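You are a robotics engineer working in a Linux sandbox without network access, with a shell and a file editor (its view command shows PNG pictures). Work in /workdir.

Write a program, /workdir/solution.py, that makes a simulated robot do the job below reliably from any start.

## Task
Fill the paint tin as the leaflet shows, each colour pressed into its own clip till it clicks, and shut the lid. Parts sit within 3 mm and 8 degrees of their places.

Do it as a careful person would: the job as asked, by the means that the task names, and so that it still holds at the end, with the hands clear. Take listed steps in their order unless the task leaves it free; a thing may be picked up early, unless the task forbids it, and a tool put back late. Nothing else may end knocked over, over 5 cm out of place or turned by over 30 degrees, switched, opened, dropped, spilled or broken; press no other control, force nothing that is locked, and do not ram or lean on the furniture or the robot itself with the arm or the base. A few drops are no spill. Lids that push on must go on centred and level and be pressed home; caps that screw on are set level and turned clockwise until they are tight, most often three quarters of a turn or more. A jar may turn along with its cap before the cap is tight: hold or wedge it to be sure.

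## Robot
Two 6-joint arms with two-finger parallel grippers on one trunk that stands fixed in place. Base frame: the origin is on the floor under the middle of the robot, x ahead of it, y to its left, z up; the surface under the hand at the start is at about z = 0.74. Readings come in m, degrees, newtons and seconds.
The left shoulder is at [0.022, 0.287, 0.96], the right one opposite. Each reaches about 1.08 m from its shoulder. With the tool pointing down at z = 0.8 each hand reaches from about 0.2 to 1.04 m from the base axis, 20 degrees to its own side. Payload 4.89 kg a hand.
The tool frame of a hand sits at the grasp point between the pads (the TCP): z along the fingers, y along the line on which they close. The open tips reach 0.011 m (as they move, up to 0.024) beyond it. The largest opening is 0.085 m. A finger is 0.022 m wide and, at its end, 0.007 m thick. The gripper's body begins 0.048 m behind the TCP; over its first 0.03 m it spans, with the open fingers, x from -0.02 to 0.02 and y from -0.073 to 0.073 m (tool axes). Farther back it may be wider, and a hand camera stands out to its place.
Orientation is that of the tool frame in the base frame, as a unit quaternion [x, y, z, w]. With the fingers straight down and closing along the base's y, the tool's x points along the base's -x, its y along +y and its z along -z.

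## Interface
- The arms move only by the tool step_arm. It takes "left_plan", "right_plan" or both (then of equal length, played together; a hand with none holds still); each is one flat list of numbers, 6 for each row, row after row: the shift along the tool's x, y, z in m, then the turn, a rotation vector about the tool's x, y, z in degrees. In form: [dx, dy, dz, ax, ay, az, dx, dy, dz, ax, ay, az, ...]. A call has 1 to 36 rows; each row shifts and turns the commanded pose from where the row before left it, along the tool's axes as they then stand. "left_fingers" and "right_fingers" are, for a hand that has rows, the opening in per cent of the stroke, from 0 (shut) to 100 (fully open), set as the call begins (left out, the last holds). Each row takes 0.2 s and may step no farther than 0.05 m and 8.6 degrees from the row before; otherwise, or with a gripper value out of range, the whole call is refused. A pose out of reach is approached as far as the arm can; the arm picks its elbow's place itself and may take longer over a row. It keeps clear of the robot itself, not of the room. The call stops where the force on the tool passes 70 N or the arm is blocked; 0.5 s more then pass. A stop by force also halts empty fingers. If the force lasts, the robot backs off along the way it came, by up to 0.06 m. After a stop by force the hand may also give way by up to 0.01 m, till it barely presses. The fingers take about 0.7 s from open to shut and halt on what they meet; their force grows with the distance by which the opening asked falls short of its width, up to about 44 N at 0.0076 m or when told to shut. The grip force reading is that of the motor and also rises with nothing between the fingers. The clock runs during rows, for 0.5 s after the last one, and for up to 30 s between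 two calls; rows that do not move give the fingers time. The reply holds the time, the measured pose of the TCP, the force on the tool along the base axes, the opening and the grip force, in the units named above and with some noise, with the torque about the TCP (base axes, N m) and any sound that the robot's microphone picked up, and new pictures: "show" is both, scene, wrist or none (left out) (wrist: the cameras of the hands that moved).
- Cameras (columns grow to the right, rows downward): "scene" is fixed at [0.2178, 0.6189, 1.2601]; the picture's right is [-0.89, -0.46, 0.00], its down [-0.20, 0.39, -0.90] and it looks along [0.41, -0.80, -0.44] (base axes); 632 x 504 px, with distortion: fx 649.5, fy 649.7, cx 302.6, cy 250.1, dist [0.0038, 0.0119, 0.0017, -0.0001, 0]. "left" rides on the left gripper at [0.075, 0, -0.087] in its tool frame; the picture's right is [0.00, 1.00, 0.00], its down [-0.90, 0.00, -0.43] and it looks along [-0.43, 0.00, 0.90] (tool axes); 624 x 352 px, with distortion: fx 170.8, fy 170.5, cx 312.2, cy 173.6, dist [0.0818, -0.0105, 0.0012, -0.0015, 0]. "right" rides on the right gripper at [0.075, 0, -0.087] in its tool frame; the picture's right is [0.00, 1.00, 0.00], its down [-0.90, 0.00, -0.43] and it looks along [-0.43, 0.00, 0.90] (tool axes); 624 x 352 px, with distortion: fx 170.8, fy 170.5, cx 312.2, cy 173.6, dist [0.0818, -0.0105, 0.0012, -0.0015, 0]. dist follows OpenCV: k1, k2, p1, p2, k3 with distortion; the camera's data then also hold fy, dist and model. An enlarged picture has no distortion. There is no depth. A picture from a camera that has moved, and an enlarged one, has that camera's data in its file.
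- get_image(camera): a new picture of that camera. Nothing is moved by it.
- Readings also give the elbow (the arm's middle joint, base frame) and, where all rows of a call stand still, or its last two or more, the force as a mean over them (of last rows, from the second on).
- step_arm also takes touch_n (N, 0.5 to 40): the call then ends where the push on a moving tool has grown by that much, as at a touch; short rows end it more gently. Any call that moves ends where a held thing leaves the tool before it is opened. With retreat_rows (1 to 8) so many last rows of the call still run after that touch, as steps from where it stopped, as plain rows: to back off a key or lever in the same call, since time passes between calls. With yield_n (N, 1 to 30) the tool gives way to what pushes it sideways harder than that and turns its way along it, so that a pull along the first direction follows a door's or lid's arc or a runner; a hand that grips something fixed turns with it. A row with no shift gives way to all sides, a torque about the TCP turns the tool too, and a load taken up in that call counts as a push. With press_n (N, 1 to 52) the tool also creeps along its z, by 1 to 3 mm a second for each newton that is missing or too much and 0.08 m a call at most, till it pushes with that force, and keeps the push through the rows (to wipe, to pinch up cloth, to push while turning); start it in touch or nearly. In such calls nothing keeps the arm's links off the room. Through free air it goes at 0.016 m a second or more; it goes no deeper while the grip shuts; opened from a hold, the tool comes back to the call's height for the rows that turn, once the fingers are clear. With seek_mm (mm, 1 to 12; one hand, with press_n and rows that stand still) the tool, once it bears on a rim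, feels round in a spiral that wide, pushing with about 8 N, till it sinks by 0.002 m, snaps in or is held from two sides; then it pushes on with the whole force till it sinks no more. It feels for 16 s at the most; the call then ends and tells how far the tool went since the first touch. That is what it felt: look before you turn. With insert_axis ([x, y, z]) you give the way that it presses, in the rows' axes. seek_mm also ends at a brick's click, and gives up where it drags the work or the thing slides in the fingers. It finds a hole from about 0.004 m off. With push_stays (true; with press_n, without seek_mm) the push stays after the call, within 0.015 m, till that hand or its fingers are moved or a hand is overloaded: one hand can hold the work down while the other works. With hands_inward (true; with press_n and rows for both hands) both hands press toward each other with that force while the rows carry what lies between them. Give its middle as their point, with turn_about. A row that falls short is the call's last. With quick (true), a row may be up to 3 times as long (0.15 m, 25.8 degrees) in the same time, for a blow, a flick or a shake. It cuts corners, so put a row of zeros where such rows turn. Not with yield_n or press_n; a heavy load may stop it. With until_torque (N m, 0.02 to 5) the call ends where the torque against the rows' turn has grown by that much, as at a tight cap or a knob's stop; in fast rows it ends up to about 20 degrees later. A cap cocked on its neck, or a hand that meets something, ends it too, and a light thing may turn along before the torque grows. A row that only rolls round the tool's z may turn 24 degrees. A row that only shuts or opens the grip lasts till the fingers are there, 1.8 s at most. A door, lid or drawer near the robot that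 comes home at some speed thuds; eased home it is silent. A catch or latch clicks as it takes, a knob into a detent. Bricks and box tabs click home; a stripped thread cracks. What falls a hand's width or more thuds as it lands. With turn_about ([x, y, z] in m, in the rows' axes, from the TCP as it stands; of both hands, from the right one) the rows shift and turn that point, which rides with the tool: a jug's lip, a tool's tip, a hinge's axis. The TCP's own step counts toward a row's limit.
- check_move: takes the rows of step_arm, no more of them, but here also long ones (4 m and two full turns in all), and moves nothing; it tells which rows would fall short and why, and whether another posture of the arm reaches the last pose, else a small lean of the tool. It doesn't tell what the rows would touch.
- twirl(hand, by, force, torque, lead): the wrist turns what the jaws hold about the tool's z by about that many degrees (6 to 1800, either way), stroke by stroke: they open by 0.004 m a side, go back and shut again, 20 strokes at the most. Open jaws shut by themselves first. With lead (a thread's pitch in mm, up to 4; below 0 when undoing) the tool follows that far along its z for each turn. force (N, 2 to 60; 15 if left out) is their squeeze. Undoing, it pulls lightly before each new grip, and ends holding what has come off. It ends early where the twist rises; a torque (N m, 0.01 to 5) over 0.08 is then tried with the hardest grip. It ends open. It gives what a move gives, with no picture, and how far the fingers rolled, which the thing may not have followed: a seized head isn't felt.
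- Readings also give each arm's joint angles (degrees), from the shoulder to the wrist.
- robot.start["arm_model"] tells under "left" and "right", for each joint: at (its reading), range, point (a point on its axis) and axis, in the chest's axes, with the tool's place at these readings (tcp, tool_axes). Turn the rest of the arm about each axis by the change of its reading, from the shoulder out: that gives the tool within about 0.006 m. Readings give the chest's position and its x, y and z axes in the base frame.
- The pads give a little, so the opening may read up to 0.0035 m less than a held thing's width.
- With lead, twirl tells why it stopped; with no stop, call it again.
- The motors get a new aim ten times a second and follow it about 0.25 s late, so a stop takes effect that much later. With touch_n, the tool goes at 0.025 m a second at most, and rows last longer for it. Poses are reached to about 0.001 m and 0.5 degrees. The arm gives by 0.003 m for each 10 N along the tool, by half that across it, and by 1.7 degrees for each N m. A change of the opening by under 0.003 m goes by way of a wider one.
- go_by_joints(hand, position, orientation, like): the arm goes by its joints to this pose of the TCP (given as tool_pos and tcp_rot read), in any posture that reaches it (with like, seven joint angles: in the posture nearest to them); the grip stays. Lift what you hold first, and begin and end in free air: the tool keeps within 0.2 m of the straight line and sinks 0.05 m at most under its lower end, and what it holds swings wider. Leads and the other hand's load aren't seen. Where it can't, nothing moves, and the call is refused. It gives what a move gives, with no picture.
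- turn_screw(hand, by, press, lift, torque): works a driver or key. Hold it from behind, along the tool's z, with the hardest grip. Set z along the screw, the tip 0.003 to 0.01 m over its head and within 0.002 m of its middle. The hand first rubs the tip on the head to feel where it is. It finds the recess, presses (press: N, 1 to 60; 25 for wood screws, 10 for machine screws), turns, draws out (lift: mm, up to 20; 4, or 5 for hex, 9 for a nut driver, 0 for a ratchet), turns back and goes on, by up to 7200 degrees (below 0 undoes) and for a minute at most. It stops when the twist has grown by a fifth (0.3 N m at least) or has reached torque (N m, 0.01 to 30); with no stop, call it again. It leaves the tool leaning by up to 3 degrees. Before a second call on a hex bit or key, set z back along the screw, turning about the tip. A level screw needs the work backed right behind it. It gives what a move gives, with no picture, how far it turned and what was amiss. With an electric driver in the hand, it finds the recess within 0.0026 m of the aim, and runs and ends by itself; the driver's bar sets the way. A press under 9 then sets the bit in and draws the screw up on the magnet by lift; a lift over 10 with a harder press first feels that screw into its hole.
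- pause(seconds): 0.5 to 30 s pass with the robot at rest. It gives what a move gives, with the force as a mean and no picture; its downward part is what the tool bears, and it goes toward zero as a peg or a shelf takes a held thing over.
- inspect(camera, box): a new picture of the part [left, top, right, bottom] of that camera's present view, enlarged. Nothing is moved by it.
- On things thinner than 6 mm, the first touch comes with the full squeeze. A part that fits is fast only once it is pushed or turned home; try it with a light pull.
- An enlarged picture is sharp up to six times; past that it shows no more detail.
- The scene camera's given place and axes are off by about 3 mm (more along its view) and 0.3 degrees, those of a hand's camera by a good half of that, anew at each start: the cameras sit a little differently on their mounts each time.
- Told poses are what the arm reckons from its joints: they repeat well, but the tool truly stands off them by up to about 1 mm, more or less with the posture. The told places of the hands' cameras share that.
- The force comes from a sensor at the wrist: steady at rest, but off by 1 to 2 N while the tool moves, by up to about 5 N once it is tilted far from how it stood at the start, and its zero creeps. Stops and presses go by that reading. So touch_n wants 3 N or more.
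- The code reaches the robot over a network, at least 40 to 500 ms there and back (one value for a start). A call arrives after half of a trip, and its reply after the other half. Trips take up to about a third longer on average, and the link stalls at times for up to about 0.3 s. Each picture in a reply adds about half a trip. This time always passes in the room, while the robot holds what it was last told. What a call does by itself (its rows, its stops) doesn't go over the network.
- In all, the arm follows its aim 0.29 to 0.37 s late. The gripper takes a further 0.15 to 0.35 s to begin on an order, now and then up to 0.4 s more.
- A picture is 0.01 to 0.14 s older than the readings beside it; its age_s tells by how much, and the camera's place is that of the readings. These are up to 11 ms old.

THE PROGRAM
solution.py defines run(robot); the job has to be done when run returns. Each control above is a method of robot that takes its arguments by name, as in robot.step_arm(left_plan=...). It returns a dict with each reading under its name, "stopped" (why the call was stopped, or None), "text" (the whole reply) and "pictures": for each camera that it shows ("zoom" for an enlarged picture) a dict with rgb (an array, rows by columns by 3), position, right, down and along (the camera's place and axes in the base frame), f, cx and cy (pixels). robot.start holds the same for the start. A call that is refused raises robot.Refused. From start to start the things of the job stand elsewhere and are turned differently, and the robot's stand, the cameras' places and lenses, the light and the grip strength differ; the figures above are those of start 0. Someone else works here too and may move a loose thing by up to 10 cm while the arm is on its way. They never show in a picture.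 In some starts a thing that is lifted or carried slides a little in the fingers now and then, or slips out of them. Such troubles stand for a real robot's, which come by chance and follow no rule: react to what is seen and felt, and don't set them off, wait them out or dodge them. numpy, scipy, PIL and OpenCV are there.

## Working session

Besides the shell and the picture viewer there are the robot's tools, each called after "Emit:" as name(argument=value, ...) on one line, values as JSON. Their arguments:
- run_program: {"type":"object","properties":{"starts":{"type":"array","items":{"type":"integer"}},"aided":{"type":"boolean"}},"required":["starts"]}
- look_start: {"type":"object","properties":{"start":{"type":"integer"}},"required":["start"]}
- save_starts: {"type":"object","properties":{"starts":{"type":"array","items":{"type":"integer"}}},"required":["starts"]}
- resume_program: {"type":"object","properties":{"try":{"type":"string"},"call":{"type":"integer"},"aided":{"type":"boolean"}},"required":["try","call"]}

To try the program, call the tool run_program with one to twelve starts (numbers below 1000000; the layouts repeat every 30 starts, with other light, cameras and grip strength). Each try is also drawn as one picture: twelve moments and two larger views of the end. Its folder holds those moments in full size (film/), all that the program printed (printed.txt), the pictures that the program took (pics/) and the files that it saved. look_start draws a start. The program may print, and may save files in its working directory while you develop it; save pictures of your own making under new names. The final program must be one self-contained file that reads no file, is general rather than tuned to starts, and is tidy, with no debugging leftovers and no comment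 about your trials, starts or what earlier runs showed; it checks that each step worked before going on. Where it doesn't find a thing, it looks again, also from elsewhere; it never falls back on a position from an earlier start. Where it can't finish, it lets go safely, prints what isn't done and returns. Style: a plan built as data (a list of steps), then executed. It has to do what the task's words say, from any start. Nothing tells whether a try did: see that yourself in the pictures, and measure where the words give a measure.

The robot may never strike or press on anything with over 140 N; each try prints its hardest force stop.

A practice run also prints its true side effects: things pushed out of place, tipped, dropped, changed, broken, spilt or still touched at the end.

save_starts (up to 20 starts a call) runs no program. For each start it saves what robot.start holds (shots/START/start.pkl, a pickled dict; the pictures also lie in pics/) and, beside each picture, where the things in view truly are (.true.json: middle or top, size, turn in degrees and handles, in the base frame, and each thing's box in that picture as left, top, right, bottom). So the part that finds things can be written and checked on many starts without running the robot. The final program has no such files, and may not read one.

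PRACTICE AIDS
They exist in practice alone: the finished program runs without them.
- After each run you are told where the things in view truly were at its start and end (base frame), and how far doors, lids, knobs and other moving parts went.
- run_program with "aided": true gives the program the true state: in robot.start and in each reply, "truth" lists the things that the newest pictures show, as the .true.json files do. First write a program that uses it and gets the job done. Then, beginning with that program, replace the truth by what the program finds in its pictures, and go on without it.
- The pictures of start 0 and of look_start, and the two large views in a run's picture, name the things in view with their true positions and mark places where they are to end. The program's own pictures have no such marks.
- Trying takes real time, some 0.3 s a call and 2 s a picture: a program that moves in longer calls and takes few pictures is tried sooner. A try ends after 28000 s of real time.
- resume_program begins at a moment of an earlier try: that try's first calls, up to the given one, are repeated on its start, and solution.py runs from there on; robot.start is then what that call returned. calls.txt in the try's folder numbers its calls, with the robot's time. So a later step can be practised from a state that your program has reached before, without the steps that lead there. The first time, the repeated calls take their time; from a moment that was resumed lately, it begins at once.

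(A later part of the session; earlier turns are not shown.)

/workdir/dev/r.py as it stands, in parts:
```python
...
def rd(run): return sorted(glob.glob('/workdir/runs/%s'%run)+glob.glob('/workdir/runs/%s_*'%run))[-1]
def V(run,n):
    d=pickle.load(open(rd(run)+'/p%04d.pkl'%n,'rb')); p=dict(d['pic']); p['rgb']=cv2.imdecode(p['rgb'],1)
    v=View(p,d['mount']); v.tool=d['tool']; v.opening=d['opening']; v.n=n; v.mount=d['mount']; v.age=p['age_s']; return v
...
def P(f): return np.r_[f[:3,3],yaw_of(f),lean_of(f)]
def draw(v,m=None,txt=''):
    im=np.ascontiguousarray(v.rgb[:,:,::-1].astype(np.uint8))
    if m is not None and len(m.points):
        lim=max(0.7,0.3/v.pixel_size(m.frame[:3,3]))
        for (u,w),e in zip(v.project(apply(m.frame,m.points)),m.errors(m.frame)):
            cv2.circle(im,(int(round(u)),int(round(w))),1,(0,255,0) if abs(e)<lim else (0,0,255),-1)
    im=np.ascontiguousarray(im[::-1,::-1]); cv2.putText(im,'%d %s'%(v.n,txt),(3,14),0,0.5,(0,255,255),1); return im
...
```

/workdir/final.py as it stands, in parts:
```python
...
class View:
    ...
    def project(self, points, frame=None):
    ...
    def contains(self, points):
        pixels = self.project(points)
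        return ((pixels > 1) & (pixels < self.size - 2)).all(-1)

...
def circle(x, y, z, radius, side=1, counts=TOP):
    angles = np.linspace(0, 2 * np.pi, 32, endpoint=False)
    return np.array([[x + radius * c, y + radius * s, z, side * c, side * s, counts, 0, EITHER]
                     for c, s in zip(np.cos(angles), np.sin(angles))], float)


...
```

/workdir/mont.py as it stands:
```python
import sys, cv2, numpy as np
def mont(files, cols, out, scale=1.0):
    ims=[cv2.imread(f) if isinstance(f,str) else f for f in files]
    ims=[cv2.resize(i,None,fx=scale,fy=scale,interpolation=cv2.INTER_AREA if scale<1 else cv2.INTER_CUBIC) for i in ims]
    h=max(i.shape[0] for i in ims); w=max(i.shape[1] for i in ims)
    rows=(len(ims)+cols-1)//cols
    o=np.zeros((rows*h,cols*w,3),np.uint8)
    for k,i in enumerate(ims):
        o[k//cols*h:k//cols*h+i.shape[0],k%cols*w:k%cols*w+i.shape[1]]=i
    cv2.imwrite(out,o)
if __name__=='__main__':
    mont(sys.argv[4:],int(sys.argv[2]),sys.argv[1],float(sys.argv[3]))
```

```bash
cd /workdir && cat src/c_things.py src/b_fallen.py
```

```text
# ---------------------------------------------------------------- the things

TABLE = 740.0
FLOOR = 5.5  # of the tray, over the table
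POCKET_DEPTH = 3.5
LID_OPEN = 112.0
LID_AJAR = 68.0  # its hinge still holds it there
SHUT_HEIGHT = 24.0
HINGE = pose(0, 59.5, 10.5)
LEAFLET_WIDTH = 428

BRUSH_HOLDERS = (-79, -50, 20, 49)
CLIPS = [(-74 + 22.4 * column, y) for y in (33, -33) for column in range(6)]
COLOURS = {  # in the order of the clips; a block's face against its white rim
    'yellow': (0.92, 0.79, 0.23), 'orange': (0.90, 0.49, 0.24), 'red': (0.75, 0.27, 0.27),
    'pink': (0.91, 0.53, 0.68), 'purple': (0.49, 0.34, 0.61), 'blue': (0.28, 0.36, 0.72),
    'teal': (0.27, 0.59, 0.61), 'green': (0.33, 0.56, 0.29), 'tan': (0.86, 0.73, 0.54),
    'brown': (0.46, 0.32, 0.26), 'grey': (0.56, 0.57, 0.60), 'black': (0.26, 0.25, 0.27),
}


@dataclass(eq=False)
class Kind:
    """A kind of thing, in a frame on its underside with the axes that it has in the tin."""
    half: tuple
    pattern: Pattern
    outline: np.ndarray
    solid: Solid = None
    axle: int = None  # the axis about which it is round
    rough: np.ndarray = None  # more edges, to tell a fit from its look-alikes in the search
    edge_tint: object = None
    middle_x: float = 0.0
    turns: tuple = (0, 180)  # those that leave it the same
    grip_yaws: tuple = (0, 90, 180, 270)
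    grips: tuple = ((0, 7),)  # x and z of the finger tips; only the first suits the seat
    lowest: float = -2.5  # the height over its seat to which it is lowered
    seat_lean: float = 10.0  # how far the hand may lean when it seats the part
    levels: tuple = (0.0,)  # at which it may lie over the table

    def box(self, frame):
        return frame @ pose(self.middle_x, 0, self.half[2]), np.array(self.half)

    def corners(self, frame, margin):
        middle, half = self.box(frame)
        return apply(middle, np.array(list(product((-1, 1), repeat=3))) * (half + [margin, margin, 0]))


def pocket_outline(z, counts):
    return np.vstack([*(rectangle(x, y, z, 9.8, 15.3, -1, counts, spacing=7) for x, y in CLIPS),
                      *(rectangle(-18, y, z, 69, 18.1, 1, counts, spacing=7) for y in (33, -33)),
                      rectangle(72, 30, z, 14, 18, -1, counts), rectangle(72, 30, z, 17, 21, 1, counts),
                      circle(72, -30, z, 14.6, -1, counts), rectangle(72, -30, z, 18, 18, 1, counts)])


def brush_outline():
    """About the middle of the red handle, with ferrule and hair toward +x."""
    xs = np.r_[np.arange(-41, 43, 4), np.arange(47, 72, 2)]
    radii = np.interp(xs, [44.4, 60.5, 65, 76], [4.25, 2.9, 3.25, 0.6])
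    sides = [[x, 0, 4.5, 0, side, ALWAYS, radius, EITHER] for x, radius in zip(xs, radii) for side in (-1, 1)]
    ends = [[x, y, z, np.sign(x), 0, counts, rounding, BRIGHTER] for y in np.linspace(-1, 1, 6)
            for x, z, counts, rounding in ((44.4, 8.6, ALWAYS, 0), (-43, 7.7, TOP, 1))]
    return np.array(sides + ends, float)


def block_solid():
    """A white pan with a coloured band around it and the paint, darker than its rim, on top."""
    edges, marks = list(box_edges([9.4, 14.9, 5.85])[0]), []
    for (x, y), share in product(((1, 0), (-1, 0), (0, 1), (0, -1)), (-0.6, 0.6)):
        out, along = np.array([x, y, 0]), np.array([-y, x, 0])
        side = (out + share * along) * [9.5, 15, 0]
        top = side + 5.9 * UP
        edges += [[side + z * UP, along, out, out] for z in (-2.7, 3.7)] + [[top - 1.05 * out, along, UP, UP]]
        marks.append([top - 0.6 * out, top - 3 * out, UP])
    return Solid(np.array(edges), np.zeros(len(edges)), np.array(marks),
                 lambda rim, paint: np.tanh(4 * (WHITENESS(rim) - WHITENESS(paint))) - 0.3, 0.79)


def dipper_solid():
    """Its mouth is shaded unevenly, its underside plain."""
    ring = circle(0, 0, 7.5, 9)[:, :3]
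    marks = [[point, other, UP] for point, other in zip(ring, np.roll(ring, 11, 0))]
    return Solid(*cylinder_edges(2, 13.8, 7.3, 16, 2), np.array(marks),
                 lambda one, other: np.tanh(4 * abs(WHITENESS(one) - WHITENESS(other))) - 0.3, 0.77)


def brush_solid():
    """The red handle; the ferrule is yellower than what lies behind the other end."""
    marks = [[[x, 0, 0], [-x, 0, 0], UP] for x in range(48, 59, 2)]
    return Solid(*cylinder_edges(0, 4.25, 44, 6, 10), np.array(marks),
                 lambda ferrule, ground: SPONGE_TINT(ferrule) - SPONGE_TINT(ground), 0.66, REDNESS, (-1, -1, 1))


WHITENESS, REDNESS, SPONGE_TINT = balance(0, 0.3, 0.7), balance(1, -1, 0), balance(0, 1, -1)
TIN = Kind((94, 58, 5), Pattern(10, balance(0, 0, 1), strips(91, 55, (-4, 4), 8, 5), 2.0, range(0, 180, 3), 0.08),
           pocket_outline(FLOOR + POCKET_DEPTH, TOP), turns=(0,),
           rough=np.vstack([pocket_outline(FLOOR + POCKET_DEPTH, ALWAYS), pocket_outline(FLOOR, FOOT),
                            rectangle(0, 0, 10, 94, 58, spacing=3),
                            rectangle(0, 0, 10, 91, 55, side=-1, change=BRIGHTER, spacing=3)]))
BLOCK = Kind((9.5, 15, 5.85),
             Pattern(11.8, WHITENESS, strips(8.9, 14.4, (0, -2.4), 0, 2) + strips(8.9, 14.4, (0, 2.4), 0, 2),
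                     0.8, range(0, 180, 6), 0.07),
             rectangle(0, 0, 11.8, 8.45, 13.95, counts=ALWAYS, change=BRIGHTER, spacing=1.5), block_solid())
PAD = Kind((13, 17, 7), Pattern(13.5, yellowness, strips(12.5, 16.5, (-2, 2), 2, 3), 1.0, range(0, 180, 6), 0.12),
           np.vstack([rectangle(0, 0, z, 11.4, 15.4, counts=counts, rounding=1.5, change=DARKER, spacing=2)
                      for z, counts in ((12.5, TOP), (1.5, FOOT))]),
           Solid(*box_edges([12.6, 16.6, 6.6]), np.array([[UP] * 3]), lambda *_: np.ones(1), 0.5, SPONGE_TINT),
           edge_tint=SPONGE_TINT)
DIPPER = Kind((14, 14, 7.5), Pattern(12, balance(-1, 0, 1), strips(14, 14, (-4, 8), 4, 7), 1.5, range(0, 90, 45), 0.08),
              np.vstack([circle(0, 0, 15, radius, counts=ALWAYS) for radius in (12.8, 14)]), dipper_solid(), 2,
              turns=tuple(range(0, 360, 30)), grip_yaws=tuple(range(0, 360, 30)))
BRUSH = Kind((60, 4.5, 4.5),
             Pattern(4.5, REDNESS,
                     [[(x, 0, 20, 5), (x, y, 20, 3)] for x in (-33, -11, 11, 33) for y in (-9, 9)]
                     + [[(39 * end, 0, 10, 5), (50 * end, 0, 10, 5)] for end in (-1, 1)], 1.5, range(0, 180, 3), 0.12),
             brush_outline(), brush_solid(), 0, middle_x=16, turns=(0,), grip_yaws=(0, 180),
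             grips=tuple(product((10, -10, 30, -30), (2.5, 3.8))),
             lowest=2.8, seat_lean=20.0, levels=(9.9, 0.0))


@dataclass(eq=False)
class Part:
    name: str
    kind: Kind
    seat: np.ndarray  # in the tin's frame
    frame: np.ndarray = None  # where it lies loose, if that is known
    last_seen: np.ndarray = None
    seated: bool = False
    grasp: object = None  # by which it was seated
    misses: tuple = ()  # the poses of the tool in which taking it has failed

    def lose(self, near):
        self.frame, self.seated, self.last_seen = None, False, near[:3, 3]


def list_parts():
    parts = [Part(name, BLOCK, pose(x, y, FLOOR)) for name, (x, y) in zip(COLOURS, CLIPS)]
    parts += [Part('dipper', DIPPER, pose(72, -30, FLOOR)), Part('pad', PAD, pose(72, 30, FLOOR)),
              Part('brush', BRUSH, pose(-31, 0, FLOOR + 1.8))]
    return {part.name: part for part in parts}


def lid_frame(tin, angle):
    """Under the middle of the lid, with the tin's axes when the lid is shut."""
    return tin @ HINGE @ tilt(-angle) @ pose(y=-HINGE[1, 3])


@dataclass
class Sighting:
    frame: np.ndarray
    shares: list  # of the edges across x, and across y, that were found where they belong
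    clarity: float

    @property
    def good(self):
        return min(self.shares) > 0.55

    @property
    def fair(self):
        """Enough to confirm that a thing is where it was expected."""
        return min(self.shares) > 0.45 and max(self.shares) > 0.55


def measure(view, kind, guess, boxes, reach=5.0, turn=8.0, free=FLAT):
    """Fit a thing's outline near a guess of its pose."""
    if kind is DIPPER:
        turn, free = 0, free[:-1]
    if kind.edge_tint:
        view = view.tinted(kind.edge_tint)
    rough = kind.outline if kind.rough is None else kind.rough
    guess = search_outline(view, guess, rough, reach, turn, boxes)
    guess = search_outline(view, guess, rough, min(reach, 4), turn / 3, boxes)
    frame = fit_outline(view, guess, kind.outline, free, boxes).frame
    across = [kind.outline[abs(kind.outline[:, column]) > 0.7] for column in (3, 4)]
    matches = [match_outline(view, frame, edges, 0.6, boxes) for edges in across]
    clarity = sum(np.minimum(match.strengths, 4).sum() for match in matches) / (1 + sum(m.sought for m in matches))
    return Sighting(frame, [match.share(0.45) for match in matches], clarity)


def measure_either_way(view, kind, guess, boxes, reach=6.0):
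    """The same, for a guess that may be the wrong way round."""
    ways = (0,) if 180 in kind.turns else (0, 180)
    sightings = [measure(view, kind, guess @ pose(yaw=way), boxes, reach) for way in ways]
    return max(sightings, key=lambda sighting: sighting.clarity)


def fallen_guesses(kind, centre, radius, boxes, count=250000):
    """Random turns of a part, mostly nearly on a face, and places of its middle where it rests on the boxes."""
    random = np.random.default_rng(0)
    faces = Rotation.from_rotvec([[0, 0, 0], [0, 0, 0], [0, 90, 0], [90, 0, 0]], degrees=True)
    faces = faces[random.integers(1 if kind is BRUSH else 4, size=count)]
    leans = random.normal(size=(count, 3)) * random.choice([0, 2, 7], (count, 1)) / max(kind.half)
    turns = Rotation.from_rotvec(np.outer(random.uniform(0, 2 * np.pi, count), UP)) * Rotation.from_rotvec(leans) * faces
    turns, places = turns.as_matrix(), centre + random.uniform(-radius, radius, (count, 3))
    line = np.arange(-radius - 80, radius + 81)
    cells = grid(centre[0] + line, centre[1] + line, TABLE)
    heights = np.max([z * (box_distances(boxes, cells + z * UP) < 0) for z in range(26)], axis=0)
    points = places[:, None] * [1, 1, 0] + kind.solid.edges[:36:2, 0] @ turns.transpose(0, 2, 1)
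    column, row = np.rint(points[..., :2] - cells[0, 0, :2]).astype(int).transpose(2, 0, 1)
    places[:, 2] = (TABLE + heights[row, column] - points[..., 2]).max(1) + random.uniform(-3, 1, count)
    return turns, places


def locate_fallen(views, kind, centre, radius, ground, neighbours):
    """The pose of a part that lies any way up near a centre, and how clearly it shows."""
    def possible(turns, places):
        lowest = places[:, 2] + (turns[:, 2] @ solid.edges[:, 0].T).min(1)
        return (lowest > TABLE - 1.5) & (lowest < TABLE + 23) & (box_distances(neighbours, places) > kind.half[2] - 2)

    solid, found = kind.solid, []
    turns, places = fallen_guesses(kind, centre, radius, ground + neighbours)
    kept = possible(turns, places)
    rough, _ = improve_guesses(views, solid, turns[kept], places[kept], possible,
                               [(1.6, 3000, 25), (1.0, 500, 60), (0.6, 100, 80)])
    for way in ((1, 1, 1), solid.other_way):
        turns, places = np.tile(rough[:3, :3] * way, (20, 1, 1)), np.tile(rough[:3, 3], (20, 1))
        middle, score = improve_guesses(views, solid, turns, places, possible, [(0.6, 20, 60), (0.3, 10, 100)])
        if kind.axle is not None:
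            spins = [middle @ twist(np.r_[0, 0, 0, angle * np.eye(3)[kind.axle]]) for angle in range(0, 360, 2)]
            middle = max(spins, key=lambda spun: spun[2, 2 - kind.axle])
        evidence = np.mean([mark_score(view, solid, middle) for view in views])
        found.append((score + 0.5 * evidence, middle @ pose(z=-kind.half[2]), score))
    return max(found, key=lambda entry: entry[0])[1:]


def upper_face(frame):
    return np.argmax([(frame @ face)[2, 2] for face in FACES])


def settled(kind, frame):
    """A roughly measured pose, made exact if it is that of a part lying flat on the table."""
    to_face = pose(z=kind.half[2]) @ FACES[upper_face(frame)]
    lying, height = frame @ to_face, TABLE + abs(to_face[:3, 2]) @ kind.half
    if lean_of(lying) < 220 / max(kind.half) and abs(lying[2, 3] - height) < 2.5:
        return pose(*lying[:2, 3], height, yaw_of(lying)) @ inverse(to_face)
    return frame


def tumbled(kind, frame):
    """Whether a part that lies so has to be stood on the table before it can be taken to its seat."""
    return kind is not BRUSH and (frame[2, 2] < 0.9999 or abs(frame[2, 3] - TABLE) > 0.1)


def face_colour(view, frame, boxes):
    """A block's colour against the rim beside it, so that light and shade cancel."""
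    normals = np.pad(BLOCK.outline[:, 3:5], ((0, 0), (0, 1)))
    face, rim = (apply(frame, BLOCK.outline[:, :3] + out * normals) for out in (-1.8, 0.5))
    shown = ~view.hides(boxes, rim)
    return np.median((view.sample(face) / np.maximum(view.sample(rim), 1))[shown], axis=0)


def colour_name(colour):
    """The likeliest of the leaflet's colours, given that glare pales a face and shade darkens it."""
    def distance(name):
        known = np.array(COLOURS[name])
        spread = np.vstack([0.025 * np.eye(3), 0.07 * (1 - known), 0.05 * known])
        return (colour - known) @ np.linalg.solve(spread.T @ spread, colour - known)

    return min(COLOURS, key=distance)


# ---------------------------------------------------------------- finding a thing that lies any way up


@dataclass
class Solid:
    """A thing's look from all sides, about its middle."""
    edges: np.ndarray  # for each sample: point, direction, and the normals of the faces that meet there
    radii: np.ndarray  # where not zero, the sample is the contour of a cylinder about that line
    marks: np.ndarray  # for each: two points and their face's normal
    evidence: object  # from the colours at a mark's points: how much they speak for this way round
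    least: float  # the score from which it counts as found
    tint: object = None
    other_way: tuple = (-1, 1, -1)  # the half turn that leaves its shape alike


def box_edges(half):
    rows = []
    for axis, first, second, share in product(range(3), (-1, 1), (-1, 1), (-0.75, 0, 0.75)):
        along, one, other = np.roll(np.eye(3), -axis, 0) * [[1], [first], [second]]
        rows.append([(share * along + one + other) * half, along, one, other])
    return np.array(rows), np.zeros(len(rows))


def cylinder_edges(axis, radius, half_length, around, lengthwise):
    along, one, other = np.roll(np.eye(3), -axis, 0)
    outward = [np.cos(a) * one + np.sin(a) * other for a in np.arange(around) * 2 * np.pi / around]
    rims = [[radius * out + half_length * end, np.cross(along, out), out, end]
            for out in outward for end in (along, -along)]
    sides = [[share * half_length * along, along, one, -one] for share in np.linspace(-0.85, 0.85, lengthwise)]
    return np.array(rims + 2 * sides), np.repeat([0, radius, -radius], [len(rims), lengthwise, lengthwise])


def edge_field(view, blur):
    """For each pixel, how clear an edge is there, with twice its normal's angle as the phase."""
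    smooth = cv2.GaussianBlur(view.rgb, (0, 0), 0.8)
    slopes = (cv2.Scharr(smooth, -1, 1, 0) + 1j * cv2.Scharr(smooth, -1, 0, 1)) / 32
    field = (slopes ** 2).sum(2) / (1.8 + smooth.mean(2) / 70) ** 2
    field *= abs(field) ** 0.1 / (abs(field) + 3)
    field = ndimage.gaussian_filter(field, blur)
    return np.pad(field / (abs(field) + 0.5) * 1.5, 1)


def edge_score(view, field, solid, turns, places):
    """For many poses at once, how well the solid's edges lie on those of a picture."""
    to_camera = view.frame[:3, :3].T
    local = np.einsum('nij,kfj->fink', np.float32(to_camera @ turns), np.float32(solid.edges), optimize=True)
    points, along = local[0] + np.float32(to_camera @ (places - view.frame[:3, 3]).T)[:, :, None], local[1]
    shown = np.minimum((points * local[2]).sum(0), (points * local[3]).sum(0)) <= 0
    across = np.cross(points, along, axis=0)
    length = np.linalg.norm(across, axis=0) + 1e-6
    points += across * (np.float32(solid.radii) / length)
    column, row = (np.clip(points[k] / points[2] * view.focal[k] + view.middle[k] + 1.5, 0, view.size[k] + 1)
                   for k in (0, 1))
    normal = across[0] - 1j * across[1]
    agreement = (field[row.astype(int), column.astype(int)] * (normal / (abs(normal) + 1e-6)) ** 2).real
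    weights = shown * length
    return (agreement * weights).sum(1) / weights.sum(1)


def mark_score(view, solid, frame):
    to_eye = view.frame[:3, 3] - frame[:3, 3]
    facing = solid.marks[:, 2] @ frame[:3, :3].T @ to_eye / np.linalg.norm(to_eye)
    colours = view.sample(apply(frame, solid.marks[:, :2]))
    return np.mean(np.clip(2 * facing - 0.3, 0, 1) * solid.evidence(colours[:, 0], colours[:, 1]))


def improve_guesses(views, solid, turns, places, possible, stages):
    """Vary many guesses at random, keeping ever fewer; gives the best pose and its score."""
    random = np.random.default_rng(0)
    views = [view.tinted(solid.tint) if solid.tint else view for view in views]
    for blur, kept, rounds in stages:
        fields = [edge_field(view, blur / view.pixel_size(places[0])) for view in views]

        def scored(some_turns, some_places):
            return np.mean([edge_score(*pair, solid, some_turns, some_places) for pair in zip(views, fields)], 0)

        scores = np.concatenate([scored(turns[k:k + 1000], places[k:k + 1000]) for k in range(0, len(turns), 1000)])
        best = np.argsort(-scores)[:kept]
        turns, places, scores = turns[best], places[best], scores[best]
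        for _ in range(rounds):
            steps = random.normal(size=(2, len(best), 3)) * random.uniform(0.1, 1.4, (2, len(best), 1)) * blur
            new_turns = Rotation.from_rotvec(steps[0] / abs(solid.edges[:, 0]).max()).as_matrix() @ turns
            new_places = places + steps[1] * [0.6, 0.6, 1.4]
            new_scores = scored(new_turns, new_places)
            better = (new_scores > scores) & possible(new_turns, new_places)
            turns[better], places[better], scores[better] = new_turns[better], new_places[better], new_scores[better]
    frame = pose(*places[scores.argmax()])
    frame[:3, :3] = turns[scores.argmax()]
    return frame, scores.max()
```

```bash
cd /workdir && cat src/a_geometry.py; cat dev/r.py dev/mock.py dev/log.py dev/s.sh dev/mm.py dev/ed.py build.sh
```

```text
"""Fill the travel paint tin as its leaflet shows and shut the lid.

Lengths are in mm and angles in degrees, except in what goes to or comes from the robot.
Poses are 4x4 matrices. The tin's frame lies on the table under the middle of its tray,
with x toward the pockets of pad and dipper, and y toward the hinge.
"""
import heapq
from collections import Counter
from contextlib import suppress
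from copy import copy
from dataclasses import dataclass, replace
from functools import cache
from itertools import combinations, product

import cv2
import numpy as np
from scipy import ndimage
from scipy.optimize import least_squares
from scipy.spatial.transform import Rotation

# ---------------------------------------------------------------- poses

UP = np.array([0.0, 0.0, 1.0])


def pose(x=0.0, y=0.0, z=0.0, yaw=0.0):
    c, s = np.cos(np.radians(yaw)), np.sin(np.radians(yaw))
    return np.array([[c, -s, 0, x], [s, c, 0, y], [0, 0, 1, z], [0, 0, 0, 1]])


def tilt(about_x=0.0, about_y=0.0):
    return twist([0, 0, 0, about_x, about_y, 0])


def twist(values):
    """The pose of a shift and a rotation vector."""
    result = np.eye(4)
    result[:3, :3] = Rotation.from_rotvec(values[3:6], degrees=True).as_matrix()
    result[:3, 3] = values[:3]
    return result


def untwist(frame):
    return np.r_[frame[:3, 3], Rotation.from_matrix(frame[:3, :3]).as_rotvec(degrees=True)]


def inverse(frame):
    return np.linalg.inv(frame)


def apply(frame, points):
    return np.asarray(points, float) @ frame[:3, :3].T + frame[:3, 3]


def yaw_of(frame):
    return np.degrees(np.arctan2(-frame[0, 1], frame[1, 1]))


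def lean_of(frame):
    return np.degrees(np.arccos(np.clip(abs(frame[2, 2]), 0, 1)))


def raised(frame, height):
    return pose(z=height) @ frame


def apart(first, second):
    return np.linalg.norm(first[:2, 3] - second[:2, 3])


def wrap(angle, period=360.0):
    return (angle + period / 2) % period - period / 2


def grid(xs, ys, z):
    """Points at one height, with x along the columns and y along the rows."""
    x, y = np.meshgrid(xs, ys)
    return np.stack([x, y, np.full(x.shape, z)], -1).astype(float)


FACES = [tilt(), tilt(180), tilt(90), tilt(-90), tilt(0, 90), tilt(0, -90)]

# ---------------------------------------------------------------- boxes: (middle pose, half sizes)


def box_distances(boxes, points):
    nearest = np.full(points.shape[:-1], np.inf)
    for frame, half in boxes:
        beyond = abs((points - frame[:3, 3]) @ frame[:3, :3]) - half
        distance = np.linalg.norm(np.maximum(beyond, 0), axis=-1) + np.minimum(beyond.max(-1), 0)
        nearest = np.minimum(nearest, distance)
    return nearest


def hidden_from(eye, boxes, points):
    hidden = np.zeros(points.shape[:-1], bool)
    for frame, half in boxes:
        start = (eye - frame[:3, 3]) @ frame[:3, :3]
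        ray = (points - eye) @ frame[:3, :3] + 1e-9
        first, second = (-start - half) / ray, (half - start) / ray
        enter, leave = np.minimum(first, second).max(-1), np.maximum(first, second).min(-1)
        hidden |= (enter < leave) & (enter < 1) & (leave > 0)
    return hidden


# ---------------------------------------------------------------- pictures


class View:
    """A picture with its camera; mount is the camera's true pose in its told frame."""

    def __init__(self, picture, mount=None):
        self.rgb = picture['rgb'].astype(np.float32)
        self.focal = np.array([picture['f'], picture.get('fy', picture['f'])])
        self.middle = np.array([picture['cx'], picture['cy']])
        self.dist = picture.get('dist')
        self.size = np.array(self.rgb.shape[1::-1])
        axes = np.column_stack([picture['right'], picture['down'], picture['along']])
        self.told = np.eye(4)
        self.told[:3, :3] = Rotation.from_matrix(axes).as_matrix()
        self.told[:3, 3] = 1000 * np.asarray(picture['position'])
        self.frame = self.told if mount is None else self.told @ mount

    def project(self, points, frame=None):
        local = apply(inverse(self.frame if frame is None else frame), points)
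        depth = np.maximum(local[..., 2], 1e-3)
        x, y = np.clip(local[..., 0] / depth, -2.2, 2.2), np.clip(local[..., 1] / depth, -1.5, 1.5)
        if self.dist is not None:
            k1, k2, p1, p2, k3 = self.dist
            r = x * x + y * y
            gain = 1 + r * (k1 + r * (k2 + r * k3))
            x, y = (x * gain + 2 * p1 * x * y + p2 * (r + 2 * x * x),
                    y * gain + p1 * (r + 2 * y * y) + 2 * p2 * x * y)
        return np.stack([x, y], -1) * self.focal + self.middle

    def contains(self, points):
        pixels = self.project(points)
        return ((pixels > 1) & (pixels < self.size - 2)).all(-1)

    def sample(self, points):
        """Colours at a grid of points in the room."""
        pixels = self.project(points).astype(np.float32).reshape(len(points), -1, 2)
        colours = cv2.remap(self.rgb, pixels[..., 0], pixels[..., 1], cv2.INTER_CUBIC,
                            borderMode=cv2.BORDER_REPLICATE)
        return colours.reshape(points.shape)

    def tinted(self, tint):
        """The same view, its brightness replaced by a function of the colour."""
        view = copy(self)
        view.rgb = np.dstack([np.clip(60 + 50 * tint(cv2.GaussianBlur(self.rgb, (0, 0), 1)), 0, 255)] * 3)
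        return view

    def pixel_size(self, point):
        return apply(inverse(self.frame), point)[2] / self.focal[0]

    def footprint(self, z):
        """Where the corners of an enlarged picture lie on a level plane."""
        corners = (np.array([[0, 0], [0, 1], [1, 0], [1, 1]]) * self.size - self.middle) / self.focal
        rays = np.c_[corners, np.ones(4)] @ self.frame[:3, :3].T
        return self.frame[:2, 3] + rays[:, :2] * (self.frame[2, 3] - z) / np.maximum(-rays[:, 2:], 0.7)

    def hides(self, boxes, points):
        return hidden_from(self.frame[:3, 3], boxes, points)


# ---------------------------------------------------------------- fitting outlines
# An outline has one row for each point on an edge: x, y, z, the level normal's x and y, when the
# edge counts, the radius with which it is rounded, and how the picture changes along the normal.

ALWAYS, TOP, FOOT = 0, 1, -1  # a wall's top counts where the wall is hidden, its foot where it shows
EITHER, BRIGHTER, DARKER = 0, 1, -1


def rectangle(x, y, z, half_x, half_y, side=1, counts=TOP, rounding=0.0, change=EITHER, spacing=5.0):
    rows = []
    for sign in (-1, 1):
        for t in np.linspace(-1, 1, int(2 * half_y / spacing) + 1) * (half_y - 2.3):
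            rows.append([x + sign * half_x, y + t, z, side * sign, 0, counts, rounding, change])
        for t in np.linspace(-1, 1, int(2 * half_x / spacing) + 1) * (half_x - 2.3):
            rows.append([x + t, y + sign * half_y, z, 0, side * sign, counts, rounding, change])
    return np.array(rows, float)


def circle(x, y, z, radius, side=1, counts=TOP):
    angles = np.linspace(0, 2 * np.pi, 32, endpoint=False)
    return np.array([[x + radius * c, y + radius * s, z, side * c, side * s, counts, 0, EITHER]
                     for c, s in zip(np.cos(angles), np.sin(angles))], float)


def edge_profiles(view, frame, outline, reach):
    """Offsets along the normals, and there each outline point's step in colour; over 1, it is no grain."""
    points, normals = apply(frame, outline[:, :3]), outline[:, 3:5] @ frame[:3, :2].T
    step = view.pixel_size(points.mean(0)) / 3
    count = int(reach / step) + 4
    offsets = np.arange(-count, count + 1) * step
    sideways = np.cross(frame[:3, 2], normals)[:, None, None] * np.linspace(-1.2, 1.2, 7)[:, None]
    colours = view.sample(points[:, None, None] + normals[:, None, None] * offsets[:, None, None] + sideways).mean(2)
    slopes = 3 * ndimage.gaussian_filter1d(colours, 2.0, axis=1, order=1, mode='nearest')
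    slopes *= slopes * outline[:, 7, None, None] >= 0
    grain = 1.8 + colours.mean((1, 2))[:, None] / 70
    return offsets, np.linalg.norm(slopes, axis=2) / grain


def in_sight(view, frame, outline, boxes):
    """The rows of an outline that show in a view, rounded edges moved out to their contour."""
    to_eye = apply(inverse(frame), view.frame[:3, 3]) - outline[:, :3]
    slant = np.arctan2((to_eye[:, :2] * outline[:, 3:5]).sum(1), to_eye[:, 2])[:, None]
    bulge = outline[:, 6:7] * np.c_[outline[:, 3:5] * np.cos(slant), -np.sin(slant)]
    outline = np.c_[outline[:, :3] + bulge, outline[:, 3:]][slant[:, 0] * outline[:, 5] <= 0]
    points = apply(frame, outline[:, :3])
    return outline[view.contains(points) & ~view.hides(boxes, points)]


def search_outline(view, frame, outline, reach, turn, boxes=()):
    """The shift and turn in the outline's plane that lay it best on the picture's edges."""
    outline = in_sight(view, frame, outline, boxes)
    if len(outline) < 8:
        return frame
    radius = np.linalg.norm(outline[:, :2], axis=1).max()
    step = max(view.pixel_size(frame[:3, 3]), 0.25)
    offsets, strength = edge_profiles(view, frame, outline, 1.5 * reach + radius * np.radians(turn))
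    strength = np.sqrt(ndimage.gaussian_filter1d(strength, 0.5 * step / (offsets[1] - offsets[0]), axis=1))
    line = np.arange(-int(reach / step), int(reach / step) + 1) * step
    shifts = np.stack(np.meshgrid(line, line), -1).reshape(-1, 2)
    lever = outline[:, 0] * outline[:, 4] - outline[:, 1] * outline[:, 3]
    along, rows, found = shifts @ outline[:, 3:5].T, np.arange(len(outline)), []
    for yaw in np.linspace(-turn, turn, 2 * int(radius * np.radians(turn) / step / 1.5) + 1):
        index = np.rint((along + lever * np.radians(yaw) - offsets[0]) / (offsets[1] - offsets[0]))
        score = strength[rows, np.clip(index.astype(int), 0, len(offsets) - 1)].sum(1)
        found.append((score.max(), *shifts[score.argmax()], yaw))
    _, x, y, yaw = max(found)
    return frame @ pose(x, y, 0, yaw)


@dataclass
class Match:
    """Points of an outline, paired with the edges found for them in a view."""
    view: View
    frame: np.ndarray
    points: np.ndarray
    pixels: np.ndarray
    normals: np.ndarray
    strengths: np.ndarray
    sought: int

    def errors(self, frame, camera=None):
        return ((self.view.project(apply(frame, self.points), camera) - self.pixels) * self.normals).sum(1)

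    def share(self, within=0.3):
        """The part of the outline in sight that has an edge within so many mm."""
        limit = max(0.7, within / self.view.pixel_size(self.frame[:3, 3]))
        return np.sum(abs(self.errors(self.frame)) < limit) / max(self.sought, 3)


def match_outline(view, frame, outline, reach, boxes):
    outline = in_sight(view, frame, outline, boxes)
    if not len(outline):
        return Match(view, frame, np.zeros((0, 3)), np.zeros((0, 2)), np.zeros((0, 2)), np.zeros(0), 0)
    offsets, strength = edge_profiles(view, frame, outline, reach)
    peaks = (strength * (strength == ndimage.maximum_filter1d(strength, 3, axis=1)))[:, 2:-2]
    far = ((apply(inverse(frame), view.frame[:3, 3])[:2] - outline[:, :2]) * outline[:, 3:5]).sum(1) < 0
    enough = np.where(far & (outline[:, 7] != EITHER), np.maximum(0.12 * peaks.max(1), 2), np.inf)
    peak = np.minimum(peaks, enough[:, None]).argmax(1) + 2  # against a background, the innermost clear step
    before, top, after = (strength[np.arange(len(peak)), peak + k] for k in (-1, 0, 1))
    good = (top > 1) & (top >= before) & (top >= after)
    fraction = 0.5 * (after - before) / np.maximum(2 * top - before - after, 1e-6)
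    offset = offsets[peak] + np.clip(fraction, -1, 1) * (offsets[1] - offsets[0])
    normals = np.c_[outline[:, 3:5], np.zeros(len(outline))]
    edge = outline[:, :3] + normals * offset[:, None]
    pixels = view.project(apply(frame, edge))
    run = view.project(apply(frame, edge + np.cross([0, 0, 1], normals))) - pixels
    across = np.c_[run[:, 1], -run[:, 0]] / np.maximum(np.linalg.norm(run, axis=1), 1e-9)[:, None]
    return Match(view, frame, outline[good, :3], pixels[good], across[good], top[good], len(outline))


FLAT, LEVEL, FREE = (0, 1, 5), (0, 1, 2, 5), (0, 1, 2, 3, 4, 5)


def fit_outline(view, frame, outline, free, boxes=(), reaches=(0.55, 0.45, 0.35)):
    """Refine those of a pose's six freedoms that are named in free."""
    def moved(values):
        change = np.zeros(6)
        change[list(free)] = values
        return frame @ twist(change)

    for reach in reaches:
        match = match_outline(view, frame, outline, reach, boxes)
        if len(match.points) < 8:
            break
        solved = least_squares(lambda v: np.r_[match.errors(moved(v)), 0.1 * v], np.zeros(len(free)),
                               loss='soft_l1', f_scale=0.25, max_nfev=20)
        frame = match.frame = moved(solved.x)
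    return match


# ---------------------------------------------------------------- spotting things


@dataclass
class Pattern:
    """A thing's look from above: pairs of patches (x, y, width, length), the first richer in a tint."""
    height: float
    tint: object
    pairs: list
    step: float
    yaws: range
    least: float


def balance(*weights):
    return lambda rgb: np.log(np.maximum(rgb, 0) + 8) @ np.float32(weights)


def yellowness(rgb):
    return np.log(np.maximum(rgb @ np.float32([1, 1, -2]), 0) + 30)


def strips(half_x, half_y, offsets, width, trim):
    """A pair of strips along each side of a rectangle, at two offsets outward."""
    return ([[(sign * (half_x + out), 0, width, 2 * (half_y - trim)) for out in offsets] for sign in (-1, 1)]
            + [[(0, sign * (half_y + out), 2 * (half_x - trim), width) for out in offsets] for sign in (-1, 1)])


def weakest_contrast(image, pattern):
    means = {}

    def patch(x, y, *size):
        if size not in means:
            counts = [int(length / pattern.step) | 1 for length in size]
            means[size] = cv2.sepFilter2D(image, -1, *(np.full(count, 1 / count) for count in counts))
        return np.roll(means[size], (-round(y / pattern.step), -round(x / pattern.step)), (0, 1))

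    weakest = np.full_like(image, np.inf)
    for rich, poor in pattern.pairs:
        np.minimum(weakest, patch(*rich) - patch(*poor), out=weakest)
    return weakest


def spot(view, pattern, level, boxes):
    """Rough poses, the likeliest first, of what looks like the pattern and stands at that level."""
    corners = view.footprint(level + pattern.height)
    middle = (corners.max(0) + corners.min(0)) / 2
    count = int(np.linalg.norm(corners - middle, axis=1).max() / pattern.step)
    line = np.arange(-count, count + 1) * pattern.step
    points = grid(middle[0] + line, middle[1] + line, level + pattern.height)
    shown = view.contains(points)
    shown[shown] = ~view.hides(boxes, points[shown])
    tint = np.where(shown, pattern.tint(view.sample(points)), np.nan).astype(np.float32)
    found, poses = [], []
    for yaw in pattern.yaws:
        turn = cv2.getRotationMatrix2D((count, count), yaw, 1)
        score = weakest_contrast(cv2.warpAffine(tint, turn, tint.shape, borderValue=np.nan), pattern)
        score = np.fmax(score, 0)
        peaks = np.argwhere((score > pattern.least) & (score == cv2.dilate(score, np.ones((7, 7)))))
        found += [(score[row, column], yaw, line[column], line[row]) for row, column in peaks]
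    for _, yaw, x, y in sorted(found, reverse=True):
        frame = pose(*middle, level, yaw) @ pose(x, y)
        if all(apart(frame, other) > 17 for other in poses):
            poses.append(frame)
    return poses


def straight_border(views, frame, boxes):
    """The first line across a frame's x where the wood gives way to something greyer.

    Gives its x, places along it, and for each: 1 where it shows, -1 where not, 0 where hidden.
    """
    xs, ys = np.arange(0, 400, 2), np.arange(-560, 560, 4)
    points = apply(frame, grid(xs, ys, 0))
    jump = np.full((len(ys), len(xs) - 4), np.nan)
    for view in views:
        grey = np.where(view.contains(points) & ~view.hides(boxes, points),
                        cv2.blur(balance(-1, 0, 1)(view.sample(points)), (1, 3)), np.nan)
        jump = np.fmax(jump, grey[:, 4:] - grey[:, :-4])
    votes = np.sign(np.nan_to_num(jump - 0.2))
    lengths = 4 * ndimage.binary_opening(votes > 0, np.ones((10, 1)))[abs(ys) < 330].sum(0)
    if lengths.max() < 80:
        return None
    first = np.argmax(lengths >= 80)
    return xs[first] + 7, ys, votes[:, first:first + 7].max(1)
import sys,pickle,glob; sys.path.insert(0,'/workdir'); sys.path.insert(0,'/workdir/dev')
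from final import *
from lay import truth
from mont import mont
np.set_printoptions(precision=2,suppress=True,linewidth=200)
K=dict(block=BLOCK,pad=PAD,dipper=DIPPER,brush=BRUSH,tin=TIN)
def rd(run): return sorted(glob.glob('/workdir/runs/%s'%run)+glob.glob('/workdir/runs/%s_*'%run))[-1]
def V(run,n):
    d=pickle.load(open(rd(run)+'/p%04d.pkl'%n,'rb')); p=dict(d['pic']); p['rgb']=cv2.imdecode(p['rgb'],1)
    v=View(p,d['mount']); v.tool=d['tool']; v.opening=d['opening']; v.n=n; v.mount=d['mount']; v.age=p['age_s']; return v
def M(run):
    out=[]
    with open(rd(run)+'/meas.pkl','rb') as f:
        while True:
            try: out.append(pickle.load(f))
            except EOFError: return out
def P(f): return np.r_[f[:3,3],yaw_of(f),lean_of(f)]
def draw(v,m=None,txt=''):
    im=np.ascontiguousarray(v.rgb[:,:,::-1].astype(np.uint8))
    if m is not None and len(m.points):
        lim=max(0.7,0.3/v.pixel_size(m.frame[:3,3]))
        for (u,w),e in zip(v.project(apply(m.frame,m.points)),m.errors(m.frame)):
            cv2.circle(im,(int(round(u)),int(round(w))),1,(0,255,0) if abs(e)<lim else (0,0,255),-1)
    im=np.ascontiguousarray(im[::-1,::-1]); cv2.putText(im,'%d %s'%(v.n,txt),(3,14),0,0.5,(0,255,255),1); return im
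if __name__=='__main__':
    run=sys.argv[1]; ms=M(run); ims=[]
    for n in map(int,sys.argv[4:]):
        v=V(run,n); c=[m for m in ms if m['n']==n]
        if c:
            m=max(c,key=lambda m:m['share']); ims.append(draw(v,match_outline(v,m['frame'],K[m['kind']].outline,0.35,m['boxes']),'%s %s %.2f'%(m['who'],m['kind'],m['share'])))
        else: ims.append(draw(v))
    mont(ims,int(sys.argv[2]),'/workdir/v/a.png',float(sys.argv[3]))
from r import *
LEAF=dict(enumerate([(900,-113),(812,-62),(836,-167),(850,-111),(845,-197),(832,-185),(800,-122),(892,-184),(850,-110),(898,-112),(790,-90),(900,-122),(896,-196),(820,-30),(994,-115),(805,-135),(895,-192),(855,-247),(880,-87),(785,-210),(798,-73),(905,-135),(810,-103),(796,-108),(796,-108),(798,-162),(806,-124),(906,-141),(796,-121),(850,-110)]))
F=pickle.load(open('/workdir/dev/foot.pkl','rb'))
class Rb: pass
def make(s):
    rb=Rb(); rb.start=pickle.load(open(f'/workdir/shots/{s}/start.pkl','rb')); job=Job(rb); b=job.bench
    th=truth(s); b.tin=[p for n,p in th if n=='paint tin'][0]
    for part,p in zip(b.parts.values(),[p for n,p in th if n=='watercolour block']): part.frame=p
    for n,p in th:
        if n=='dabbing pad': b.parts['pad'].frame=p
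        if n=='water dipper': b.parts['dipper'].frame=p
        if n=='travel brush':
            p=p@pose(-16); p[2,3]=749.9; b.parts['brush'].frame=p; b.brush_rest=[(p@pose(16,0,-2.4),np.array([50,15,7.5]))]
    x,y=LEAF[s]
    b.room=[(pose(x,y,740)@twist([0,0,0,0,30,0])@pose(20,0,153),np.array([20,218,153.])),(pose(600,F[s][3]-100,740,-90),np.array([100,1000,1000.]))]
    b.known_table=[f[:2,3] for f,_ in b.part_boxes()]
    job.hand=job.hands[0]
    return job


# ---- development logging (not part of the final program)
import time as _time, functools as _ft, pickle as _pk, traceback as _tb
np.set_printoptions(precision=2,suppress=True,linewidth=200)
_S={'n':0,'t':0,'pic':0}
_F=[None]
def _log(*a):
    if _F[0] is None: _F[0]=open('log.txt','w')
    print('%4d %6.1f'%(_S['n'],_S['t']),*a,file=_F[0],flush=True)
def _p(f): return None if f is None else np.r_[f[:3,3],yaw_of(f),lean_of(f)]
_call=Link.call
def _c(self,control,**kw):
    r=_call(self,control,**kw); _S['n']+=1; _S['t']=r.get('time',_S['t'])
    h=[l for l in r['text'].splitlines() if l.startswith('heard')]
    if r.get('stopped') or h:
        n='right' if 'right_plan' in kw else 'left'
        _log('   ',control,'stopped:',str(r.get('stopped')).replace('the force on the tool changed by as much','TOUCH').replace('stopped in row','')[:110],h,np.array(r.get(n+'_tool_pos'))*1000,r.get(n+'_force'),r.get(n+'_opening'))
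    return r
Link.call=_c
_enl=Hand.enlarge
def _e(self,box):
    v=_enl(self,box); v.n=_S['n']; pic=dict(self.link.readings['pictures']['zoom'])
    pic['rgb']=cv2.imencode('.png',pic['rgb'])[1]
    _pk.dump(dict(pic=pic,mount=self.mount,tool=self.tool,opening=self.opening),open('p%04d.pkl'%v.n,'wb')); return v
Hand.enlarge=_e
_KN=lambda k:{id(BLOCK):'block',id(PAD):'pad',id(DIPPER):'dipper',id(BRUSH):'brush',id(TIN):'tin'}.get(id(k),'tin')
_meas=measure
def measure(view,kind,guess,boxes,*a,**k):
    m=_meas(view,kind,guess,boxes,*a,**k)
    who=(["?"]+[f.name for f in _tb.extract_stack()[:-1] if hasattr(Job,f.name)])[-1]
    with open('meas.pkl','ab') as f: _pk.dump(dict(n=view.n,kind=_KN(kind),guess=guess,boxes=boxes,a=a,k=k,frame=m.frame,share=min(m.shares),who=who),f)
    _log('    measure',who,_KN(kind),'q',np.array(m.shares),_p(m.frame),'d',untwist(inverse(guess)@m.frame))
    if who=='check_hold': _log('       free',untwist(inverse(guess)@_meas(view,kind,m.frame,boxes,1,1,FREE).frame),'level',untwist(inverse(guess)@_meas(view,kind,m.frame,boxes,1,1,LEVEL).frame)[:3])
    return m
_lf=locate_fallen
def locate_fallen(views,kind,*a):
    f,s=_lf(views,kind,*a); _log('    fallen',[v.n for v in views],'score %.2f'%s,kind.box(f)[0][:3,3],'tilt %.0f'%np.degrees(np.arccos(f[2,2])))
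    _pk.dump(([v.n for v in views],_KN(kind),a,f,s),open('f%04d.pkl'%_S['n'],'wb')); return f,s
_fc=face_colour
def face_colour(view,frame,*a):
    c=_fc(view,frame,*a); _log('    colour',c,colour_name(c),frame[:2,3]); return c
_cal=Hand.calibrate
def _cl(self):
    _cal(self); _log('calibrate',self.name,self.calibrated,untwist(self.camera@self.mount@inverse(self.camera))[:3])
Hand.calibrate=_cl
def _wrap(name):
    f=getattr(Job,name)
    @_ft.wraps(f)
    def g(self,*a,**k):
        d=[(x.part.name,x.hand.name,x.width,'lean %.0f'%lean_of(x.part.frame@x.hold),x.seat is not None,round(x.cost),None if x.rest is None else 'rest %.0f'%x.rest[2,2]) if isinstance(x,Grasp) else x.name if isinstance(x,Part) else x for x in a if isinstance(x,(str,int,float,Grasp,Part))]
        _log(name,*d,'cpu %.0f'%_time.process_time())
        try: r=f(self,*a,**k)
        except Trouble as e:
            if not getattr(e,'seen',0): _log('TROUBLE',name,e); e.seen=1
            raise
        if name=='calibrate': _log('  mount',untwist(self.hand.mount),_p(self.bench.tin))
        if name=='map_room': _log('  room',[(f[:3,3],h) for f,h in self.bench.room])
        if name=='lid_height': _log('  lid',r)
        if name=='pick': _log('  opening',self.hand.opening)
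        if name=='press_home' and self.held: _log('  home',r,untwist(inverse(a[0])@self.hand.tool@inverse(self.held.hold)))
        return r
    setattr(Job,name,g)
for _n in 'find_tin map_room calibrate search pick set_down insert press_home fit swing_lid shut_lid park check_seated secure_clips recover lid_height review look_closely find_again'.split():
    if hasattr(Job,_n): _wrap(_n)
PLAN=[(a,getattr(Job,b.__name__),c) for a,b,c in PLAN]
#!/bin/bash
# summary of unusual events
for d in /workdir/runs/$1*; do echo "== $(basename $d) miss $(grep -c 'home False' $d/log.txt) $(grep -o 'heard: [a-z, ]*' $d/log.txt | sed 's/heard://' | tr -d , | tr ' ' '\n' | grep . | sort | uniq -c | tr -s ' \n' ' ') $(grep ' lid [0-9]' $d/log.txt | awk '{printf "lid %.1f ",$4}') $(grep calibrate $d/log.txt | cut -c24- | tr '\n' ' ')"
[ -n "$2" ] && grep -E "DROP|TROUBLE|fallen|TRUTH|rest |False, |search|pop|thud" $d/log.txt | grep -v "test drop" | sed -E 's/ +/ /g; s/^ ?([0-9]+) [0-9.]+/\1/; s/fallen \[[^]]*\]/fallen/; s/step_arm stopped: //; s/ cpu [0-9]+//' | tr -d "'" | cut -c1-110; done; true
# python mm.py cols scale run:n run:n ...
from r import *
K['?']=TIN
ims=[]
for a in sys.argv[3:]:
    run,ns=a.split(':'); run=run.replace('s','_start'); ms=M(run)
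    for n in map(int,ns.split(',')):
        v=V(run,n); c=[m for m in ms if m['n']==n]
        if c:
            m=max(c,key=lambda m:m['share']); ims.append(draw(v,match_outline(v,m['frame'],K[m['kind']].outline,0.35,m['boxes']),'%s %s %s %.2f'%(run[9:],m['who'],m['kind'],m['share'])))
        else: ims.append(draw(v,None,run[9:]))
mont(ims,int(sys.argv[1]),'/workdir/v/a.png',float(sys.argv[2]))
class Ed:
    def __init__(s,n):
        import glob; s.f=glob.glob('/workdir/src/%s_*.py'%n)[0] if len(n)==1 else n; s.s=open(s.f).read()
    def rep(s,a,b):
        assert s.s.count(a)>=1,a
        s.s=s.s.replace(a,b); s.w(); return s
    def sub(s,a,b,new):
        i=s.s.index(a); j=s.s.index(b,i) if b else len(s.s); s.s=s.s[:i]+new+s.s[j:]; s.w(); return s
    def w(s): open(s.f,'w').write(s.s)
#!/bin/bash
cd /workdir
cat src/[a-z]_*.py > final.py
if [ "$1" = final ]; then cp final.py solution.py; else cat final.py dev/log.py "$@" > solution.py; fi
python -c "import solution"
```

```bash
cd /workdir && ls runs | tail -14; cat runs/022_start84*/log.txt; cat runs/022_start84*/calls.txt | cut -c1-200; ls shots | tr '\n' ' '
```

```text
020_start6
021_start15
022_start63
022_start69
022_start74
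022_start76
022_start78
022_start79
022_start80
022_start81
022_start84
022_start85
022_start87
022_start88
   0    0.0 find_tin cpu 0
   0    0.0 park cpu 0
   1    4.8 TROUBLE find_tin the right hand finds no free way
   1    4.8 recover cpu 0
   1    4.8 park cpu 0
1 4.8 s step_arm
2 7.0 s step_arm
0 1 10 11 12 13 14 15 16 17 18 19 2 20 21 22 23 24 25 26 27 28 29 3 4 5 6 7 8 9 
```

```bash
cd /workdir && cut -c1-170 runs/022_start76*/log.txt | grep -v "measure identify\|colour" | head -40; grep -c "" runs/022_start76*/log.txt; ls runs/022_start76*/ | head -100 | tr '\n' ' '
```

```text
   0    0.0 find_tin cpu 1
   0    0.0 park cpu 1
   3    7.2 calibrate right True [ 0.32  2.89 -0.73]
   6   11.1     measure spot_tin tin q [0.36 0.69] [ 739.09 -235.65  740.     92.83    0.  ] d [ 9.94  1.04  0.    0.    0.   -3.17]
   6   11.1     measure spot_tin tin q [0.73 0.92] [ 739.6  -245.08  740.    -87.33    0.  ] d [-0.51 -1.52  0.    0.    0.   -3.33]
  10   22.7 map_room cpu 6
  10   22.7   room [(array([ 986.42, -129.08,  862.5 ]), array([ 20., 226., 153.])), (array([ 739.6 , -798.08,  740.  ]), array([ 100, 1000, 1000]))]
  10   22.7 search 400 cpu 6
  62  170.8 recover cpu 37
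  62  170.8 park cpu 37
40
calls.txt film film.png log.txt meas.pkl p0003.pkl p0005.pkl p0006.pkl p0008.pkl p0010.pkl p0012.pkl p0013.pkl p0014.pkl p0015.pkl p0016.pkl p0017.pkl p0018.pkl p0019.pkl p0020.pkl p0022.pkl p0023.pkl p0024.pkl p0025.pkl p0027.pkl p0028.pkl p0029.pkl p0030.pkl p0032.pkl p0033.pkl p0036.pkl p0038.pkl p0039.pkl p0042.pkl p0044.pkl p0046.pkl p0048.pkl p0050.pkl p0053.pkl p0056.pkl p0058.pkl p0060.pkl p0062.pkl pics printed.txt solution.py 
```

Emit:
save_starts(starts=[84])

```text
shots/84: start.pkl, pics/000_scene.true.json, pics/000_right.true.json, pics/000_left.true.json
```

```bash
cd /workdir && ./build.sh && cd dev && cat > t20.py <<'E'
from r import *
run='022_start76'
pt=np.array([[888,53,751.]])
ims=[]
for f in sorted(glob.glob(rd(run)+'/p0*.pkl')):
    n=int(f[-8:-4]); v=V(run,n)
    if v.contains(pt)[0]:
        print(n,P(v.tool),v.project(pt))
        im=draw(v); u,w=v.project(pt)[0]; cv2.circle(im,(int(im.shape[1]-u),int(im.shape[0]-w)),25,(0,0,255),1); ims.append(im)
mont(ims[:6],2,'/workdir/v/a.png',0.8)
E
python t20.py
```

```text
5 [ 700.07 -180.16 1089.88   -0.01    0.03] [[462.97 346.74]]
8 [ 700.45 -390.8  1089.49   -0.27   14.93] [[605.92 278.47]]
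10 [ 699.41   29.83 1090.02    0.12   14.89] [[325.17 280.85]]
27 [775.46  -0.47 998.97   0.06   0.1 ] [[354.88 332.84]]
38 [700.29 148.94 998.61 -90.32   0.27] [[472.24 318.15]]
42 [850.03 -76.25 998.76 179.98   0.1 ] [[176.2  197.68]]
56 [ 699.17  150.51 1000.22   89.88    0.06] [[ 98.57 129.06]]
```

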